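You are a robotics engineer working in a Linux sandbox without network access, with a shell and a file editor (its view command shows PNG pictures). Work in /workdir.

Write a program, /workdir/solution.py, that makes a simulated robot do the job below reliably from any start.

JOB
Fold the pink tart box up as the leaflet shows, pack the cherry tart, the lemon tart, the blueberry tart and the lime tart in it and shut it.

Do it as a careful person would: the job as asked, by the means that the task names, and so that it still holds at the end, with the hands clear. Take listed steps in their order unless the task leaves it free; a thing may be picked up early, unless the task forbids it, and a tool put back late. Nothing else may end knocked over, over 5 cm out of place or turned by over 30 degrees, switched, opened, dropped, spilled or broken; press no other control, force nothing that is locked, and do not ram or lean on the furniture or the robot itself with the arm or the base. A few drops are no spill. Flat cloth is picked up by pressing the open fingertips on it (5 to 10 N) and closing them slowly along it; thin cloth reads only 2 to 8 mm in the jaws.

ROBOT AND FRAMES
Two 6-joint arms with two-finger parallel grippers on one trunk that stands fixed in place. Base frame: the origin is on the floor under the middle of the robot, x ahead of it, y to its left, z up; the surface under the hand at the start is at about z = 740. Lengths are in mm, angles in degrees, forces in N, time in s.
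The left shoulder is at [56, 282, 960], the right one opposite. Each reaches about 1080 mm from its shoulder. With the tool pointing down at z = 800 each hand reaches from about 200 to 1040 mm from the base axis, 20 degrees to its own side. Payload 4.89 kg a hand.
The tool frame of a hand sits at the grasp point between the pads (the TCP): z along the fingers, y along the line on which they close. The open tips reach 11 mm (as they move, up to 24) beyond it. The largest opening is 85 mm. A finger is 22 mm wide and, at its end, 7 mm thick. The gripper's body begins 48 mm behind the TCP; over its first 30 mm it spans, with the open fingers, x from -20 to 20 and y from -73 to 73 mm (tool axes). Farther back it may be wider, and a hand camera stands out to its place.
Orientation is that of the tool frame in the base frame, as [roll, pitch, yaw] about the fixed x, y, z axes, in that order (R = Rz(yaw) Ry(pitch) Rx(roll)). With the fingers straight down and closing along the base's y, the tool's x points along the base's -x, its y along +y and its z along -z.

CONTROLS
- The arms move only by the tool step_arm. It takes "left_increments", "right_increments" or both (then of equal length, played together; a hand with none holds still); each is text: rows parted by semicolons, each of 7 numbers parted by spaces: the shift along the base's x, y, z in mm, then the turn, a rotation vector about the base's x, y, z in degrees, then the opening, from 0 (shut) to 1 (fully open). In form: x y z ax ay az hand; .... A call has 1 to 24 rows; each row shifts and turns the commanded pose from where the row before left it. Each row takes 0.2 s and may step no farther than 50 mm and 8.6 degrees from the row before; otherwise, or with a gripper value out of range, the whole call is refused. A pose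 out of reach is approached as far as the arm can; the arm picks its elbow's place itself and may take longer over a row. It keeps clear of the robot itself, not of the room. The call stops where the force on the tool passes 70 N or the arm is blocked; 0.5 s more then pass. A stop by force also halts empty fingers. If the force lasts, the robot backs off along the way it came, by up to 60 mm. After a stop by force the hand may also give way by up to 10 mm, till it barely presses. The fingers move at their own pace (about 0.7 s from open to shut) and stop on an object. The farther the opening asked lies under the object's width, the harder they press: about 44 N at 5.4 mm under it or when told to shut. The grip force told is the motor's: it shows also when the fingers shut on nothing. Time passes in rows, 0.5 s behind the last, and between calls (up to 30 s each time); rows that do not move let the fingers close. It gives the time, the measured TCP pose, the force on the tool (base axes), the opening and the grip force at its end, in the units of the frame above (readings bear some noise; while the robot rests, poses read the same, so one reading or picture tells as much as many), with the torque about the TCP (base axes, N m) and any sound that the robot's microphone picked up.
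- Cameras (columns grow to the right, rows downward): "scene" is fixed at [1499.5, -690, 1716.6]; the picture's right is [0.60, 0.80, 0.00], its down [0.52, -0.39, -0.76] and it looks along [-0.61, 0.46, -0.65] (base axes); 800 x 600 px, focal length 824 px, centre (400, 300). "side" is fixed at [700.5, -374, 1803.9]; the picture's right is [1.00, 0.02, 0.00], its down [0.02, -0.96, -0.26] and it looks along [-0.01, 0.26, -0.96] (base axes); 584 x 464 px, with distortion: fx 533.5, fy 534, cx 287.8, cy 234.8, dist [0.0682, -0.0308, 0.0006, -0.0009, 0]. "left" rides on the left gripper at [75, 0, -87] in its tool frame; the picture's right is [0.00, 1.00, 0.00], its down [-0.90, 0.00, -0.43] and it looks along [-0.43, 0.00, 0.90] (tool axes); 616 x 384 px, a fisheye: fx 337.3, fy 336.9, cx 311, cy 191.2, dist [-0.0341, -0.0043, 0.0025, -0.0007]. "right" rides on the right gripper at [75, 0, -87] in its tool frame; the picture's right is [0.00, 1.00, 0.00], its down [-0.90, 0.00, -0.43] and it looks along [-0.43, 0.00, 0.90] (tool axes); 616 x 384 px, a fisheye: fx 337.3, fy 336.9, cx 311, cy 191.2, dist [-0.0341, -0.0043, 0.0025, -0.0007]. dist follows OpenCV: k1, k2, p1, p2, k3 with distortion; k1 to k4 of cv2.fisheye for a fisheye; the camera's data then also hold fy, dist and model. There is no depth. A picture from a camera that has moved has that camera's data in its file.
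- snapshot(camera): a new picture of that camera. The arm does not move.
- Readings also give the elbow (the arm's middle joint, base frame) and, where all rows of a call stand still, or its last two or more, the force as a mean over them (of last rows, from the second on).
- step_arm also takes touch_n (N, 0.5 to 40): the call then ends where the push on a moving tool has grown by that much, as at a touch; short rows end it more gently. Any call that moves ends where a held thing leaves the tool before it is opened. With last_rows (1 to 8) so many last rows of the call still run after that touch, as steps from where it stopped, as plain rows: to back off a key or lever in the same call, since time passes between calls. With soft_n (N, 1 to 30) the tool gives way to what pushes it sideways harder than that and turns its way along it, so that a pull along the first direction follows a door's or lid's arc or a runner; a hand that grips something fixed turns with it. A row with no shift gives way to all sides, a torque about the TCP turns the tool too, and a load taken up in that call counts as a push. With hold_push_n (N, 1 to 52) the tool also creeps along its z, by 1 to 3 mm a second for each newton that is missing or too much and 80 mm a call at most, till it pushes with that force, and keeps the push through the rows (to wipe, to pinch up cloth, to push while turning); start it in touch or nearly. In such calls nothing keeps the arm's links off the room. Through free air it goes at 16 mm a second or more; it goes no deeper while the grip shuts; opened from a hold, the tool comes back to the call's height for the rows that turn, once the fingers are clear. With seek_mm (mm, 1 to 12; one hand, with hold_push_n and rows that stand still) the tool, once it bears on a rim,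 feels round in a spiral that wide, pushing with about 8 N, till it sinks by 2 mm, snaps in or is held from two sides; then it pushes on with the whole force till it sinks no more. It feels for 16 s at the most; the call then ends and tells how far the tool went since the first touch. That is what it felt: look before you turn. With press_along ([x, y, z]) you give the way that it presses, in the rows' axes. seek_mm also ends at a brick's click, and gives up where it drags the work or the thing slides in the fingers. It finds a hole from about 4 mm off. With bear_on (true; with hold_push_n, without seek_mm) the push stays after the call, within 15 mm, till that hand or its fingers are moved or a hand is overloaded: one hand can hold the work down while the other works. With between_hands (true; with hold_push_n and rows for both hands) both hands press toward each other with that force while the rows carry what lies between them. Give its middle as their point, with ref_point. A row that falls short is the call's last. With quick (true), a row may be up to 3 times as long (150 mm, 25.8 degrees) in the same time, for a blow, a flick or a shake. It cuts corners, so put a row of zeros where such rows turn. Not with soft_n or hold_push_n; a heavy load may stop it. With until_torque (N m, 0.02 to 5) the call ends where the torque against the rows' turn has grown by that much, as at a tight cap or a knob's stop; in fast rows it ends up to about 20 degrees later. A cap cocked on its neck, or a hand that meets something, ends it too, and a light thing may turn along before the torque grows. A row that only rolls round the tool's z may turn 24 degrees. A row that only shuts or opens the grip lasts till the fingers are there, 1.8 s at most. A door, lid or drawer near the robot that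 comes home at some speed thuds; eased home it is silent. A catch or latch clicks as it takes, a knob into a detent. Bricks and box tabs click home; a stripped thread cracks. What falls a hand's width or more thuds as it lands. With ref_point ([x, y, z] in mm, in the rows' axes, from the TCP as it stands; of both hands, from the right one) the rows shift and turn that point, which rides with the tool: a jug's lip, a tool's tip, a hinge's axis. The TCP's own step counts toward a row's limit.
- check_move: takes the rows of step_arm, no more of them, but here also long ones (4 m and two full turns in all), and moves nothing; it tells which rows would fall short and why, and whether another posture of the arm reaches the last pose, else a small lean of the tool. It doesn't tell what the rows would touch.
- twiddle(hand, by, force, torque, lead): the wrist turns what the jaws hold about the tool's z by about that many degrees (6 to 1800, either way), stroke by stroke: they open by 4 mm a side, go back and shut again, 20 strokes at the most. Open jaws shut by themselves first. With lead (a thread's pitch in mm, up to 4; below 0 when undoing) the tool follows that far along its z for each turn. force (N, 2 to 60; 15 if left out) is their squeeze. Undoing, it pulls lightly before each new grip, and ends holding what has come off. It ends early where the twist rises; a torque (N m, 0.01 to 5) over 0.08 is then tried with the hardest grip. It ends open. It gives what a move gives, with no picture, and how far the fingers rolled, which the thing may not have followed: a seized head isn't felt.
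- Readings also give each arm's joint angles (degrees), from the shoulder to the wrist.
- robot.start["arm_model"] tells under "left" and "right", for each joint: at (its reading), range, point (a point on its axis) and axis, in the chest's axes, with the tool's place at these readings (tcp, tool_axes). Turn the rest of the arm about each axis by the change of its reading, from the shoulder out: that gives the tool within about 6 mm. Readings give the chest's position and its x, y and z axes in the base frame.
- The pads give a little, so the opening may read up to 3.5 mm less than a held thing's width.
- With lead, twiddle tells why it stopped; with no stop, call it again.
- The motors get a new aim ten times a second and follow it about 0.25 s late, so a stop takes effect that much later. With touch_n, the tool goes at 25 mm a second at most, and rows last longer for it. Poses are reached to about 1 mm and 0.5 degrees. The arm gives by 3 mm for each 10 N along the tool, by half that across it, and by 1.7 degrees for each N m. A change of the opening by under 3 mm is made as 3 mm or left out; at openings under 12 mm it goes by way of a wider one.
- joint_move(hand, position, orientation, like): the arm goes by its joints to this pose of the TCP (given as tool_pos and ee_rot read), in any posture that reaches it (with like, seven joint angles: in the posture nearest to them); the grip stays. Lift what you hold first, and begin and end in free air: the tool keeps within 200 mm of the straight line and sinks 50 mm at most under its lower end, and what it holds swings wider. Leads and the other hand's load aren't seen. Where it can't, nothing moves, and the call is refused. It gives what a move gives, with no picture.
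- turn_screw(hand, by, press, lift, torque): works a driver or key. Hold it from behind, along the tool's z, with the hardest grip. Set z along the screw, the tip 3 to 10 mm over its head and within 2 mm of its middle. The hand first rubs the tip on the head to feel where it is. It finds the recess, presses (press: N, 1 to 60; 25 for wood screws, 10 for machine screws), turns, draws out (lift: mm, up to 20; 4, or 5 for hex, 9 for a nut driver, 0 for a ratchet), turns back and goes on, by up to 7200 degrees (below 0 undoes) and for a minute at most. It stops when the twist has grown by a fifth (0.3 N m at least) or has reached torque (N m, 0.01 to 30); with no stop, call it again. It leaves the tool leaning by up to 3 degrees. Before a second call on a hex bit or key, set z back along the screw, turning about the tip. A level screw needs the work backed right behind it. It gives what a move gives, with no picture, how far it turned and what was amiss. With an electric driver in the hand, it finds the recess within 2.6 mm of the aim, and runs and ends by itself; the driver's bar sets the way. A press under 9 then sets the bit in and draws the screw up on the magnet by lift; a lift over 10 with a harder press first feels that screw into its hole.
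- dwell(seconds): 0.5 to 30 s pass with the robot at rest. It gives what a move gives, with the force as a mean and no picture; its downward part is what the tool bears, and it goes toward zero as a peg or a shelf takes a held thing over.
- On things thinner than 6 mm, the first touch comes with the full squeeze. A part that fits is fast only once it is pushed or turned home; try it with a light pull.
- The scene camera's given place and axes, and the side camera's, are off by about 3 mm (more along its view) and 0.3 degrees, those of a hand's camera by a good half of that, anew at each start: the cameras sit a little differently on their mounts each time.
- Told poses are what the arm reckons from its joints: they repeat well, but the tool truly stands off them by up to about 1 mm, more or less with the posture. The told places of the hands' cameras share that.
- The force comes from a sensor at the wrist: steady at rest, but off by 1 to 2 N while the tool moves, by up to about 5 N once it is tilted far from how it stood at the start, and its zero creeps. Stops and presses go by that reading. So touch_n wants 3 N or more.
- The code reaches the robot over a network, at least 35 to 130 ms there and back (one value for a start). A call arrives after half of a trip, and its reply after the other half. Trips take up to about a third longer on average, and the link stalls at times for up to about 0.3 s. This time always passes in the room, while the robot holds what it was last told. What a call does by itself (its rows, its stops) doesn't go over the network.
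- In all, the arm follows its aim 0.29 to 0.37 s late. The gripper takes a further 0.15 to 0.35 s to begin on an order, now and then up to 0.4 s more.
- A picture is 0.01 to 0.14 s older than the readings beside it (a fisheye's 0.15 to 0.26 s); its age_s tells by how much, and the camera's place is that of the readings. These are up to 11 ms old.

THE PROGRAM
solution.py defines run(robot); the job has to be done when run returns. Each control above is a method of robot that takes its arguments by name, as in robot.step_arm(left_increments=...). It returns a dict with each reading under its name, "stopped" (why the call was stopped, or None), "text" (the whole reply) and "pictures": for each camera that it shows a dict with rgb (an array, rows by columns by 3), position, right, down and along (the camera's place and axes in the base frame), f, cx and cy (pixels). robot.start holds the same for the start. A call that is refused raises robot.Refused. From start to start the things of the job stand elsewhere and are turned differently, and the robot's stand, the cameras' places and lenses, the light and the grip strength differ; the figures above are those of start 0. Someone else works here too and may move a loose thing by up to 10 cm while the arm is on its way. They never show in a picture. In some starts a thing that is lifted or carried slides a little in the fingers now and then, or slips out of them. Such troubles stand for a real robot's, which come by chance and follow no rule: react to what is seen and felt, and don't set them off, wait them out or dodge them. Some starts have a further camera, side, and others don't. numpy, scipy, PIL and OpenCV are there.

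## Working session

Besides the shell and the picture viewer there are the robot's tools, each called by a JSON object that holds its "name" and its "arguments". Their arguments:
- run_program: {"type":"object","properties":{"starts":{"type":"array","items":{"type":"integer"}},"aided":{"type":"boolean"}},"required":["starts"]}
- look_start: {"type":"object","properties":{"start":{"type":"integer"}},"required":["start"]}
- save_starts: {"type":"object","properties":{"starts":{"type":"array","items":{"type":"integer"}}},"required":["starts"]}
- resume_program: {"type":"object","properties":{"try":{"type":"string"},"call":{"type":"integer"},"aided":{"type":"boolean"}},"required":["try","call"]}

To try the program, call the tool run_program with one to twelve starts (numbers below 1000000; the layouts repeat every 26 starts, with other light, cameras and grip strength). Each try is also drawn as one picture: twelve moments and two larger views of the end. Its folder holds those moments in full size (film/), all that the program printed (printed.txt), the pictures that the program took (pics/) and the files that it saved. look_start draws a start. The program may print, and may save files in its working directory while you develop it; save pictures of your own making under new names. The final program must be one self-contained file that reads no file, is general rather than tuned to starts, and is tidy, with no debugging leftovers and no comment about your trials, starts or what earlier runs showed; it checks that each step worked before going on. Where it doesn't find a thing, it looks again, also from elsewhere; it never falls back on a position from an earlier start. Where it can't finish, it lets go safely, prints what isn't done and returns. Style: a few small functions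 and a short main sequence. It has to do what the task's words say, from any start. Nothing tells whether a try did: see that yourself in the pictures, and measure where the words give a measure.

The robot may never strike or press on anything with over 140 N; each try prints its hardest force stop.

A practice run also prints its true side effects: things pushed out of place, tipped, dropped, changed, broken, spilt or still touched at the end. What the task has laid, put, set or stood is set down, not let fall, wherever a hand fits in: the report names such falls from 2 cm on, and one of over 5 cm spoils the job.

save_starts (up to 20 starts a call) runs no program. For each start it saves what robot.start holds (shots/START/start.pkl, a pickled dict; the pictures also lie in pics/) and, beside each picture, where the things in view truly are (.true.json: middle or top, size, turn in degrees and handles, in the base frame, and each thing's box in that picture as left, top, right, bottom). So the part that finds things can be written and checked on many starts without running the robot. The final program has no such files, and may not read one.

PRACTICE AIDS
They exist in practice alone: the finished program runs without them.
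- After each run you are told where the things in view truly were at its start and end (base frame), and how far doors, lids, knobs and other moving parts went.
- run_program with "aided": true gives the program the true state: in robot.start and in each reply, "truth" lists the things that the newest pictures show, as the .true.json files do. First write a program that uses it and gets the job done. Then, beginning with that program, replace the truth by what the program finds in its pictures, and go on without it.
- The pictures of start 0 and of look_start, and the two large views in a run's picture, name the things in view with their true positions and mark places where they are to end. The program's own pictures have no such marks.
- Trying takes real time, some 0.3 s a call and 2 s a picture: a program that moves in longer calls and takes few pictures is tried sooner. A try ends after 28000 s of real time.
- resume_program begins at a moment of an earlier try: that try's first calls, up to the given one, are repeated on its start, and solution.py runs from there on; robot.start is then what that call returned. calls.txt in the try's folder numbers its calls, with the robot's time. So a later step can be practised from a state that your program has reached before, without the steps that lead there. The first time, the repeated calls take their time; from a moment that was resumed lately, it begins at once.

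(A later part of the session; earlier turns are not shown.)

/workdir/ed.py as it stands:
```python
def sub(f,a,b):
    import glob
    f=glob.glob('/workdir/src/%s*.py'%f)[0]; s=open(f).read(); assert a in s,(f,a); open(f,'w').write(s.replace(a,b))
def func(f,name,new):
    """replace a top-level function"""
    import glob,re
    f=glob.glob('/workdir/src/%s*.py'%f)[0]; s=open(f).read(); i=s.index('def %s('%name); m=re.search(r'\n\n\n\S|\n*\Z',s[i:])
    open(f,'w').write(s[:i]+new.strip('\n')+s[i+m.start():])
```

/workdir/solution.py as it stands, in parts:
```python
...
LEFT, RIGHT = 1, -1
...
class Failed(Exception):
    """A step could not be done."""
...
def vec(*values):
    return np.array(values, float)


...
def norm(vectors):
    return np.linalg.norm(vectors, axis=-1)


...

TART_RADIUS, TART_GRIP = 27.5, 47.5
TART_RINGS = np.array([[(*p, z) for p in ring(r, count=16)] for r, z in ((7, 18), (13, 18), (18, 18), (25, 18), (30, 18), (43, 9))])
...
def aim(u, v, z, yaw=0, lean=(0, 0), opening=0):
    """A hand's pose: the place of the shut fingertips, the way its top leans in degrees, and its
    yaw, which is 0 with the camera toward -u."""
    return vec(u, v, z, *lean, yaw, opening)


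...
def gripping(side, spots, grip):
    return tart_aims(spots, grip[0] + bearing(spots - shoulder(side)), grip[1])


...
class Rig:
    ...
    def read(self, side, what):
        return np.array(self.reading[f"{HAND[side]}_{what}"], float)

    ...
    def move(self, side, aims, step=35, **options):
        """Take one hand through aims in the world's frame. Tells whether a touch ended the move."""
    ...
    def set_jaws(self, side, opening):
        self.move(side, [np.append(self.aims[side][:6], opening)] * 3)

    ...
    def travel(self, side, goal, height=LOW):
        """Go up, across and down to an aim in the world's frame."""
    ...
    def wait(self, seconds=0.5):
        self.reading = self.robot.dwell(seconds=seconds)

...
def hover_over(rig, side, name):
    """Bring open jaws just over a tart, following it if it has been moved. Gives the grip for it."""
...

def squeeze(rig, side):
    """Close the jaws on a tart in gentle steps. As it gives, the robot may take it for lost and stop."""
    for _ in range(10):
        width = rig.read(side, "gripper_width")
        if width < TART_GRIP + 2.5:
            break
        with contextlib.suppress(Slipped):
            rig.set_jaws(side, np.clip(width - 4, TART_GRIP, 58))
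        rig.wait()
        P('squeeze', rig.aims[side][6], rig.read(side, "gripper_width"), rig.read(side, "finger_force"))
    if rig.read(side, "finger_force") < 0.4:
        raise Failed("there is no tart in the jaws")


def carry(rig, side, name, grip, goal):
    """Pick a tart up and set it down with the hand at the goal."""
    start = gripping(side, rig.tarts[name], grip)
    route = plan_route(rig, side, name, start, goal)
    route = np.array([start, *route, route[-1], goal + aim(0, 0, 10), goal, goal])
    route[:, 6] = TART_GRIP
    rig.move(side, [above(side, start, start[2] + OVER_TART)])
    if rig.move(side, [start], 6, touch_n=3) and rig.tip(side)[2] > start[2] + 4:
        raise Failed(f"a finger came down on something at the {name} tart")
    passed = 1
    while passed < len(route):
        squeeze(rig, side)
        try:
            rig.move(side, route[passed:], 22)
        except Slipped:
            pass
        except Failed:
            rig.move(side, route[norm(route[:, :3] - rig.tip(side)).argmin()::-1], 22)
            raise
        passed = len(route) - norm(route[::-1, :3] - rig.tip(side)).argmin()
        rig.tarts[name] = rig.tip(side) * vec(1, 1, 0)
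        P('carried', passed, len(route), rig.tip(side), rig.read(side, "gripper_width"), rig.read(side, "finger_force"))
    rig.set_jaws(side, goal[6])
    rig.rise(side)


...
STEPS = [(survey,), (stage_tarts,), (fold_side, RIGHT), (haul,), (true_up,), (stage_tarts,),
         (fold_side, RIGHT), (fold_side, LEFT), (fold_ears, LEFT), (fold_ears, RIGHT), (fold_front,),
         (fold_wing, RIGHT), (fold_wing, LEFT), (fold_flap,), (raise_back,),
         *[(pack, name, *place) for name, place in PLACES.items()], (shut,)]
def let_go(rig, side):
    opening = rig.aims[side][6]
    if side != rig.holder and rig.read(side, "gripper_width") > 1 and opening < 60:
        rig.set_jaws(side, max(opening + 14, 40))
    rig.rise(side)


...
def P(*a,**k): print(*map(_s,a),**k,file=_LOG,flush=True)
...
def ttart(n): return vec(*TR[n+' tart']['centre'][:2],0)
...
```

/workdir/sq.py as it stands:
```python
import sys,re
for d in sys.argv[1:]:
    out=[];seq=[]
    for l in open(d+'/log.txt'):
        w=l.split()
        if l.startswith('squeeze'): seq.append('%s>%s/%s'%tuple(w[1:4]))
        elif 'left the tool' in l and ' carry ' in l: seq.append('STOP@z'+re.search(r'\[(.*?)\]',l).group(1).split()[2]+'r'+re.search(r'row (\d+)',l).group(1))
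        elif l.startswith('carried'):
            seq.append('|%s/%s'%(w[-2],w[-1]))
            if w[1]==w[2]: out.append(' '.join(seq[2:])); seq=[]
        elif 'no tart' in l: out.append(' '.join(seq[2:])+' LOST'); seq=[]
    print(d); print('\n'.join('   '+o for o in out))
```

```bash
cd /workdir && Q="'all'" ./R 072_start27 15 16 && cat >> solution.py <<'E'

def pack(rig,name,u,v):
    grip=hover_over(rig,RIGHT,name); start=gripping(RIGHT,rig.tarts[name],grip)
    rig.move(RIGHT,[start],6)
    def jaws(o,n):
        st=''
        try: rig.move(RIGHT,[np.append(start[:6],o)]*n)
        except Slipped: st='S'
        f=float(rig.read(RIGHT,'finger_force')); rig.wait()
        return '%s%.0f/%.1f/%.1f'%(st,rig.read(RIGHT,'gripper_width'),f,rig.read(RIGHT,'finger_force'))
    for pat,n in (((58,54,50),1),((58,54.9,51.8,48.7),1),((58,54,50),3),((58,54.9,51.8,48.7),3)):
        P('PAT',pat,n)
        for k in range(8):
            o=[jaws(x,n) for x in pat][1:]; rig.wait(1.5)
            P('  ',*o,'| %.1f/%.1f'%(rig.read(RIGHT,'gripper_width'),rig.read(RIGHT,'finger_force')))
            jaws(64,2)
STEPS[15]=(pack,'cherry',0,0)
E
```

```text
072_start27 call 441
```

{"name": "resume_program", "arguments": {"try": "072_start27", "call": 441, "aided": true}}

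```text
start 27: the program ran to its end; ended at 1356 s after 327 calls; force stops 0; side effects: none; picture: runs/074_start27/film.png
truly, at the start (base frame, mm): pink tart box middle [567.0, -3.0, 741.0], turned -97.0 degrees; cherry tart middle [314.0, 158.0, 750.0], turned 75.0 degrees; pink tart box inside top [568.0, -4.0, 743.0], turned -97.0 degrees; lemon tart middle [271.0, -53.0, 750.0], turned 168.0 degrees; blueberry tart middle [968.0, 156.0, 750.0], turned -60.0 degrees; lime tart middle [1049.0, -115.0, 750.0], turned -170.0 degrees; box leaflet middle [695.0, 262.0, 873.0], turned -4.0 degrees; pink tart box right side middle [553.0, -110.0, 741.0], turned to -0.0 degrees (shut 90.0, open 0.0); pink tart box right front ear middle [442.0, -95.0, 741.0], turned to -0.0 degrees (shut 90.0, open 0.0); pink tart box right back ear middle [664.0, -124.0, 741.0], turned to 0.0 degrees (shut 90.0, open 0.0); pink tart box front wall middle [455.0, 11.0, 741.0], turned to -0.0 degrees (shut 90.0, open 0.0); pink tart box back wall middle [678.0, -18.0, 741.0], turned to -0.0 degrees (shut 90.0, open 0.0); pink tart box wall top middle [427.0, 15.0, 741.0], turned to -0.0 degrees (shut 90.0, open 0.0); pink tart box left back ear middle [691.0, 89.0, 741.0], turned to 0.0 degrees (shut 90.0, open 0.0); pink tart box left side middle [580.0, 103.0, 741.0], turned to -0.0 degrees (shut 90.0, open 0.0); pink tart box inner wall middle [399.0, 18.0, 741.0], turned to -0.0 degrees (shut 90.0, open 0.0)
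truly, at the end (base frame, mm): pink tart box middle [519.0, -91.0, 741.0], turned -99.0 degrees; cherry tart middle [315.0, 162.0, 750.0], turned 71.0 degrees; pink tart box inside top [521.0, -91.0, 743.0], turned -99.0 degrees; lemon tart middle [409.0, 199.0, 750.0], turned 168.0 degrees; blueberry tart middle [379.0, 280.0, 750.0], turned -26.0 degrees; lime tart middle [589.0, 109.0, 750.0], turned -143.0 degrees; pink tart box front wall middle [433.0, -78.0, 767.0], turned to 89.4 degrees (shut 90.0, open 0.0); pink tart box wall top middle [436.0, -78.0, 793.0], turned to 89.4 degrees (shut 90.0, open 0.0); pink tart box inner wall middle [440.0, -79.0, 767.0], turned to 89.8 degrees (shut 90.0, open 0.0); pink tart box left side middle [531.0, -10.0, 767.0], turned to 89.1 degrees (shut 90.0, open 0.0); pink tart box left back ear middle [609.0, -50.0, 767.0], turned to 90.3 degrees (shut 90.0, open 0.0); pink tart box right side middle [507.0, -172.0, 767.0], turned to 89.1 degrees (shut 90.0, open 0.0); box leaflet middle [695.0, 262.0, 873.0], turned -4.0 degrees; pink tart box back wall middle [627.0, -107.0, 754.0], turned to 28.6 degrees (shut 90.0, open 0.0); pink tart box right back ear middle [594.0, -156.0, 767.0], turned to 89.5 degrees (shut 90.0, open 0.0)
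truly, parts that move: pink tart box right side turns from 90 (shut) to 0 (open) degrees: -0 at the start, -0 to 89.1 on the way, 89.1 at the end; pink tart box right front ear turns from 90 (shut) to 0 (open) degrees: -0 at the start, -0 to -0 on the way, -0 at the end; pink tart box right back ear turns from 90 (shut) to 0 (open) degrees: 0 at the start, 0 to 89.5 on the way, 89.5 at the end; pink tart box front wall turns from 90 (shut) to 0 (open) degrees: -0 at the start, -0 to 89.4 on the way, 89.4 at the end; pink tart box back wall turns from 90 (shut) to 0 (open) degrees: -0 at the start, -0 to 28.6 on the way, 28.6 at the end; pink tart box wall top turns from 90 (shut) to 0 (open) degrees: -0 at the start, -0 to 89.4 on the way, 89.4 at the end; pink tart box left back ear turns from 90 (shut) to 0 (open) degrees: 0 at the start, 0 to 90.3 on the way, 90.3 at the end; pink tart box left side turns from 90 (shut) to 0 (open) degrees: -0 at the start, -0 to 89.1 on the way, 89.1 at the end
```

```bash
cd /workdir && ./L 100 'jaws\|^hover'
```

```text
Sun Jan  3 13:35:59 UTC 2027
/workdir/runs/074_start27
PAT (58 54 50) 1
   54/0.2/0.3 S54/1.8/0.0 | 50.8/1.0
   55/0.1/0.1 S51/1.1/1.6 | 50.8/1.2
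   54/0.1/0.0 51/11.9/0.6 | 51.2/0.7
   54/0.2/0.3 51/1.4/0.9 | 50.8/1.6
   54/0.1/0.3 S51/0.1/0.8 | 51.2/0.9
   54/0.0/0.2 S50/3.4/1.6 | 50.0/1.9
   54/0.8/0.4 S51/0.8/0.6 | 51.2/1.4
   54/0.4/0.3 S46/1.2/0.0 | 51.2/1.4
PAT (58 54.9 51.8 48.7) 1
   55/0.1/0.0 S52/0.4/1.0 S44/1.7/0.1 | 49.2/6.9
   56/0.1/0.1 52/0.9/0.7 S49/5.7/2.7 | 49.2/2.8
   55/0.0/0.0 S55/1.8/0.0 S57/3.8/2.2 | 49.6/1.9
   55/0.0/0.1 52/1.0/1.1 S50/0.1/2.0 | 50.0/2.2
   56/0.0/0.0 52/1.1/0.8 S58/3.9/1.3 | 48.4/15.8
   55/0.1/0.0 52/1.6/1.4 S49/4.4/2.4 | 49.2/2.8
   55/0.1/0.0 S52/1.4/1.0 50/0.1/2.0 | 50.0/1.5
   55/0.1/0.0 52/1.2/0.6 S52/5.1/3.8 | 51.2/0.1
PAT (58 54 50) 3
   54/0.3/0.0 S52/1.9/0.0 | 51.2/1.4
   54/0.2/0.2 S51/4.5/1.2 | 52.4/0.1
   55/0.0/0.0 S51/0.9/1.5 | 51.2/1.0
   54/0.2/0.9 49/2.8/2.8 | 49.2/2.5
   54/0.1/0.5 S51/0.9/1.0 | 51.2/1.5
   54/0.3/0.6 S47/2.1/0.0 | 50.0/2.5
   54/0.7/0.9 S46/2.8/0.1 | 51.2/1.1
   54/0.2/1.3 S51/4.3/0.2 | 51.2/1.2
PAT (58 54.9 51.8 48.7) 3
   55/0.1/0.0 S52/0.7/1.0 S52/4.3/0.3 | 48.8/3.1
   56/0.3/0.6 52/0.7/1.0 S50/1.3/1.8 | 50.0/1.6
   55/0.2/0.3 S53/0.6/0.0 48/4.3/4.0 | 48.0/3.3
   56/0.1/0.5 52/1.5/0.5 S58/1.7/0.1 | 48.4/2.8
   55/0.0/0.1 52/1.7/1.4 49/2.5/2.3 | 49.2/2.4
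   55/0.2/0.1 S52/1.8/1.1 S51/6.1/3.7 | 49.2/2.6
   55/0.2/0.0 S52/1.9/1.3 S51/4.4/4.2 | 49.2/2.1
   55/0.1/0.0 S52/0.1/0.8 S50/1.0/1.9 | 50.0/2.1
== 15 pack cherry from 441 t=1356 bw=29 fw=89 iw=90 lbe=90 lfe=90 llw=93 ls=89 lf=50 rbe=90 rlw=91 rs=89 wt=89
calls 768
```

```bash
cd /workdir && python3 - <<'E'
from ed import *
func('g','squeeze','''def squeeze(rig, side):
    """Close the jaws on a tart in gentle steps and let it settle. As it gives, the robot may take it for lost and stop."""
    for opening in TART_GRIPS:
        if opening < rig.aims[side][6]:
            with contextlib.suppress(Slipped):
                rig.set_jaws(side, opening)
    forces = [0]
    while not all(0.4 < force < 4.5 for force in forces[-3:]):
        if len(forces) > 15:
            raise Failed("there is no tart in the jaws")
        rig.wait()
        forces.append(rig.read(side, "finger_force"))
    P('squeeze', rig.read(side, "gripper_width"), forces[1:])
''')
sub('a','TART_RADIUS, TART_GRIP = 27.5, 47.5','TART_RADIUS, TART_GRIPS = 27.5, (58, 53, 49)')
sub('g','route[:, 6] = TART_GRIP','route[:, 6] = TART_GRIPS[-1]')
E
Q="'all'" ./R 072_start27 15 16 && cat > exp_grip.py <<'E'

def pack(rig,name,u,v):
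    global TART_GRIPS
    grip=hover_over(rig,RIGHT,name); a=rig.tarts[name].copy(); b=a+vec(0,-180,0)
    for pat in ((58,54,50),(58,53,49),(58,54,50.7,47.5)):
        TART_GRIPS=pat; P('PAT',pat)
        for k in range(10):
            rig.tarts[name]=ttart(name)+vec(*np.random.uniform(-2.5,2.5,2),0)
            rig.travel(RIGHT,gripping(RIGHT,rig.tarts[name],grip)+aim(0,0,30),0)
            g=b if norm(rig.tarts[name]-a)<90 else a
            try: carry(rig,RIGHT,name,grip,gripping(RIGHT,g,grip))
            except Failed as e: P('LOST',e); let_go(rig,RIGHT)
            if norm(ttart(name)-g)>6: P('OFF',ttart(name)-g)
STEPS[15]=(pack,'cherry',0,0)
E
cat exp_grip.py >> solution.py
```

```text
072_start27 call 441
```

{"name": "resume_program", "arguments": {"try": "072_start27", "call": 441, "aided": true}}

```text
start 27: the program ran to its end; ended at 1694 s after 448 calls; force stops 0; side effects: none; picture: runs/075_start27/film.png
truly, at the start (base frame, mm): pink tart box middle [567.0, -3.0, 741.0], turned -97.0 degrees; cherry tart middle [314.0, 158.0, 750.0], turned 75.0 degrees; pink tart box inside top [568.0, -4.0, 743.0], turned -97.0 degrees; lemon tart middle [271.0, -53.0, 750.0], turned 168.0 degrees; blueberry tart middle [968.0, 156.0, 750.0], turned -60.0 degrees; lime tart middle [1049.0, -115.0, 750.0], turned -170.0 degrees; box leaflet middle [695.0, 262.0, 873.0], turned -4.0 degrees; pink tart box right side middle [553.0, -110.0, 741.0], turned to -0.0 degrees (shut 90.0, open 0.0); pink tart box right front ear middle [442.0, -95.0, 741.0], turned to -0.0 degrees (shut 90.0, open 0.0); pink tart box right back ear middle [664.0, -124.0, 741.0], turned to 0.0 degrees (shut 90.0, open 0.0); pink tart box front wall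 middle [455.0, 11.0, 741.0], turned to -0.0 degrees (shut 90.0, open 0.0); pink tart box back wall middle [678.0, -18.0, 741.0], turned to -0.0 degrees (shut 90.0, open 0.0); pink tart box wall top middle [427.0, 15.0, 741.0], turned to -0.0 degrees (shut 90.0, open 0.0); pink tart box left back ear middle [691.0, 89.0, 741.0], turned to 0.0 degrees (shut 90.0, open 0.0); pink tart box left side middle [580.0, 103.0, 741.0], turned to -0.0 degrees (shut 90.0, open 0.0); pink tart box inner wall middle [399.0, 18.0, 741.0], turned to -0.0 degrees (shut 90.0, open 0.0)
truly, at the end (base frame, mm): pink tart box middle [519.0, -91.0, 741.0], turned -99.0 degrees; cherry tart middle [315.0, 158.0, 750.0], turned 78.0 degrees; pink tart box inside top [521.0, -91.0, 743.0], turned -99.0 degrees; lemon tart middle [409.0, 199.0, 750.0], turned 168.0 degrees; blueberry tart middle [379.0, 280.0, 750.0], turned -26.0 degrees; lime tart middle [589.0, 109.0, 750.0], turned -143.0 degrees; pink tart box wall top middle [436.0, -78.0, 793.0], turned to 89.4 degrees (shut 90.0, open 0.0); pink tart box front wall middle [433.0, -78.0, 767.0], turned to 89.4 degrees (shut 90.0, open 0.0); pink tart box inner wall middle [440.0, -79.0, 767.0], turned to 89.8 degrees (shut 90.0, open 0.0); pink tart box left side middle [531.0, -10.0, 767.0], turned to 89.1 degrees (shut 90.0, open 0.0); pink tart box left back ear middle [609.0, -50.0, 767.0], turned to 90.3 degrees (shut 90.0, open 0.0); box leaflet middle [695.0, 262.0, 873.0], turned -4.0 degrees; pink tart box right side middle [507.0, -172.0, 767.0], turned to 89.1 degrees (shut 90.0, open 0.0); pink tart box back wall middle [627.0, -107.0, 754.0], turned to 28.6 degrees (shut 90.0, open 0.0); pink tart box right back ear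 middle [594.0, -156.0, 767.0], turned to 89.5 degrees (shut 90.0, open 0.0)
truly, parts that move: pink tart box right side turns from 90 (shut) to 0 (open) degrees: -0 at the start, -0 to 89.1 on the way, 89.1 at the end; pink tart box right front ear turns from 90 (shut) to 0 (open) degrees: -0 at the start, -0 to -0 on the way, -0 at the end; pink tart box right back ear turns from 90 (shut) to 0 (open) degrees: 0 at the start, 0 to 89.5 on the way, 89.5 at the end; pink tart box front wall turns from 90 (shut) to 0 (open) degrees: -0 at the start, -0 to 89.4 on the way, 89.4 at the end; pink tart box back wall turns from 90 (shut) to 0 (open) degrees: -0 at the start, -0 to 28.6 on the way, 28.6 at the end; pink tart box wall top turns from 90 (shut) to 0 (open) degrees: -0 at the start, -0 to 89.4 on the way, 89.4 at the end; pink tart box left back ear turns from 90 (shut) to 0 (open) degrees: 0 at the start, 0 to 90.3 on the way, 90.3 at the end; pink tart box left side turns from 90 (shut) to 0 (open) degrees: -0 at the start, -0 to 89.1 on the way, 89.1 at the end
```

```bash
cd /workdir && ./L 100 'carried 35 35\|^hover'
```

```text
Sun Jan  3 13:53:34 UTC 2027
/workdir/runs/075_start27
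PAT (58 54 50)
squeeze 50.4 (1.9 2.1 1.4)
squeeze 50.8 (9.2 1 1.5 1.3)
squeeze 49.2 (2.8 2.5 2.5)
squeeze 50.8 (2.2 0.8 0.7)
squeeze 51.2 (1.2 1.1 0.9)
squeeze 50.8 (1.2 1.4 1.1)
squeeze 50.8 (0 14.8 0.3 1.1 1.2 0.9)
squeeze 50.8 (0.6 0.8 0.4 1.2 0.8 0.8)
squeeze 50.4 (0.1 1.6 0.9 1.2)
squeeze 50.8 (1.2 1.1 1.5)
PAT (58 53 49)
squeeze 50 (2.6 1.2 1.4)
squeeze 49.6 (1.8 2 1.5)
squeeze 49.2 (2.6 2.4 1.7)
squeeze 50 (1.6 2 1.8)
squeeze 47.6 (3.8 3.5 2.9)
squeeze 51.2 (1.8 2 1.3)
OFF (1.14 -135.1 0)
squeeze 50 (1.3 1.5 1.7)
squeeze 50 (1.3 0.8 1.3)
squeeze 50 (1.5 1.5 2)
squeeze 50 (3.9 0.1 1.5 1.8 1.6)
PAT (58 54 50.7 47.5)
squeeze 48 (2.2 2.6 2.9)
squeeze 48 (2.4 2.7 2.6)
squeeze 46.8 (0.1 16.2 5.6 1.2 0.2 5.8 0.9 3.7 3.8)
squeeze 48 (2.2 0.1 10.2 6.5 6.2 2.1 0 16.7 4.3 2.4 2.1)
squeeze 48.4 (0.1 4 4.9 1.9 2.7 2.2)
squeeze 47.6 (2.2 2.6 2.3)
squeeze 48.8 (2.1 2.3 2.9)
squeeze 48 (2.2 5.2 2.3 2 2.3)
LOST there is no tart in the jaws
OFF (1.14 -176.1 0)
squeeze 48 (11.7 16.8 6.2 0.8 2 2.5)
== 15 pack cherry from 441 t=1694 bw=29 fw=89 iw=90 lbe=90 lfe=90 llw=93 ls=89 lf=50 rbe=90 rlw=91 rs=89 wt=89
calls 889
```

```bash
cd /workdir && python3 - <<'E'
from ed import *
func('g','squeeze','''def squeeze(rig, side):
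    """Close the jaws on a tart in gentle steps till it rests in them. As it gives, the robot may take it for lost and stop."""
    steady = 0
    for _ in range(14):
        try:
            rig.set_jaws(side, np.clip(rig.aims[side][6] - 4.25, TART_GRIP, 58))
            steady = steady + 1 if rig.aims[side][6] == TART_GRIP and 0.4 < rig.read(side, "finger_force") < 4 else 0
        except Slipped:
            steady = 0
            rig.wait(2)
        if steady == 3:
            P('squeeze', _, rig.read(side, "gripper_width"), rig.read(side, "finger_force"))
            return
    raise Failed("there is no tart in the jaws")
''')
sub('a','TART_RADIUS, TART_GRIPS = 27.5, (58, 53, 49)','TART_RADIUS, TART_GRIP = 27.5, 49.5')
sub('g','route[:, 6] = TART_GRIPS[-1]','route[:, 6] = TART_GRIP')
E
sed -i 's/TART_GRIPS/TART_GRIP/g; s/((58,54,50),(58,53,49),(58,54,50.7,47.5))/(49.5,50.2)/; s/range(10)/range(20)/' exp_grip.py
Q="'all'" ./R 072_start27 15 16 && cat exp_grip.py >> solution.py
```

```text
072_start27 call 441
```

{"name": "resume_program", "arguments": {"try": "072_start27", "call": 441, "aided": true}}

```text
start 27: the program ran to its end; ended at 1997 s after 558 calls; force stops 0; side effects: none; picture: runs/076_start27/film.png
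truly, at the start (base frame, mm): pink tart box middle [567.0, -3.0, 741.0], turned -97.0 degrees; cherry tart middle [314.0, 158.0, 750.0], turned 75.0 degrees; pink tart box inside top [568.0, -4.0, 743.0], turned -97.0 degrees; lemon tart middle [271.0, -53.0, 750.0], turned 168.0 degrees; blueberry tart middle [968.0, 156.0, 750.0], turned -60.0 degrees; lime tart middle [1049.0, -115.0, 750.0], turned -170.0 degrees; box leaflet middle [695.0, 262.0, 873.0], turned -4.0 degrees; pink tart box right side middle [553.0, -110.0, 741.0], turned to -0.0 degrees (shut 90.0, open 0.0); pink tart box right front ear middle [442.0, -95.0, 741.0], turned to -0.0 degrees (shut 90.0, open 0.0); pink tart box right back ear middle [664.0, -124.0, 741.0], turned to 0.0 degrees (shut 90.0, open 0.0); pink tart box front wall middle [455.0, 11.0, 741.0], turned to -0.0 degrees (shut 90.0, open 0.0); pink tart box back wall middle [678.0, -18.0, 741.0], turned to -0.0 degrees (shut 90.0, open 0.0); pink tart box wall top middle [427.0, 15.0, 741.0], turned to -0.0 degrees (shut 90.0, open 0.0); pink tart box left back ear middle [691.0, 89.0, 741.0], turned to 0.0 degrees (shut 90.0, open 0.0); pink tart box left side middle [580.0, 103.0, 741.0], turned to -0.0 degrees (shut 90.0, open 0.0); pink tart box inner wall middle [399.0, 18.0, 741.0], turned to -0.0 degrees (shut 90.0, open 0.0)
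truly, at the end (base frame, mm): pink tart box middle [519.0, -91.0, 741.0], turned -99.0 degrees; cherry tart middle [313.0, 156.0, 750.0], turned 77.0 degrees; pink tart box inside top [521.0, -91.0, 743.0], turned -99.0 degrees; lemon tart middle [409.0, 199.0, 750.0], turned 168.0 degrees; blueberry tart middle [379.0, 280.0, 750.0], turned -26.0 degrees; lime tart middle [589.0, 109.0, 750.0], turned -143.0 degrees; pink tart box wall top middle [436.0, -78.0, 793.0], turned to 89.4 degrees (shut 90.0, open 0.0); pink tart box front wall middle [433.0, -78.0, 767.0], turned to 89.4 degrees (shut 90.0, open 0.0); pink tart box inner wall middle [440.0, -79.0, 767.0], turned to 89.8 degrees (shut 90.0, open 0.0); pink tart box left side middle [531.0, -10.0, 767.0], turned to 89.1 degrees (shut 90.0, open 0.0); pink tart box left back ear middle [609.0, -50.0, 767.0], turned to 90.3 degrees (shut 90.0, open 0.0); pink tart box right side middle [507.0, -172.0, 767.0], turned to 89.1 degrees (shut 90.0, open 0.0); box leaflet middle [695.0, 262.0, 873.0], turned -4.0 degrees; pink tart box back wall middle [627.0, -107.0, 754.0], turned to 28.6 degrees (shut 90.0, open 0.0); pink tart box right back ear middle [594.0, -156.0, 767.0], turned to 89.5 degrees (shut 90.0, open 0.0)
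truly, parts that move: pink tart box right side turns from 90 (shut) to 0 (open) degrees: -0 at the start, -0 to 89.1 on the way, 89.1 at the end; pink tart box right front ear turns from 90 (shut) to 0 (open) degrees: -0 at the start, -0 to -0 on the way, -0 at the end; pink tart box right back ear turns from 90 (shut) to 0 (open) degrees: 0 at the start, 0 to 89.5 on the way, 89.5 at the end; pink tart box front wall turns from 90 (shut) to 0 (open) degrees: -0 at the start, -0 to 89.4 on the way, 89.4 at the end; pink tart box back wall turns from 90 (shut) to 0 (open) degrees: -0 at the start, -0 to 28.6 on the way, 28.6 at the end; pink tart box wall top turns from 90 (shut) to 0 (open) degrees: -0 at the start, -0 to 89.4 on the way, 89.4 at the end; pink tart box left back ear turns from 90 (shut) to 0 (open) degrees: 0 at the start, 0 to 90.3 on the way, 90.3 at the end; pink tart box left side turns from 90 (shut) to 0 (open) degrees: -0 at the start, -0 to 89.1 on the way, 89.1 at the end
```

```bash
cd /workdir && ./L 100 'carried 35 35\|^hover' | sed 's/squeeze//' | tr '\n' ';'
```

```text
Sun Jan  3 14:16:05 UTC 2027;/workdir/runs/076_start27;PAT 49.5; 5 50.8 1; 4 50.4 1.3; 5 50.4 1.8; 5 49.6 2.4; 5 49.6 1.7; 8 50.4 1.9; 5 50.4 1.5; 5 49.6 2.2; 5 50.4 1.2; 5 49.6 1.9; 5 50.4 1.9; 5 49.6 2.2; 5 50.4 1.1; 4 50 1.8; 5 50 1.6; 5 50.4 1.4; 5 50 1.4; 5 50.8 1.1; 5 50.8 0.9; 4 48.4 2.8;PAT 50.2; 5 50.8 1.6; 5 51.2 0.7; 5 50 1.7; 4 49.2 1.9; 5 51.2 0.7; 5 50 1.5; 5 51.2 0.7; 4 50.8 1.6; 5 50.4 1.3; 5 51.2 0.5; 5 51.2 0.9; 5 51.2 1.4; 5 50.8 1; 5 51.2 1.3; 5 50.4 1.5; 5 50.8 1.1; 5 51.2 1; 5 50.8 0.7; 4 49.2 2.3; 5 51.2 1.2;== 15 pack cherry from 441 t=1997 bw=29 fw=89 iw=90 lbe=90 lfe=90 llw=93 ls=89 lf=50 rbe=90 rlw=91 rs=89 wt=89;calls 999;
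```

```bash
cd /workdir; Q="'all'" ./R - 0
```

```text
(no output)
```

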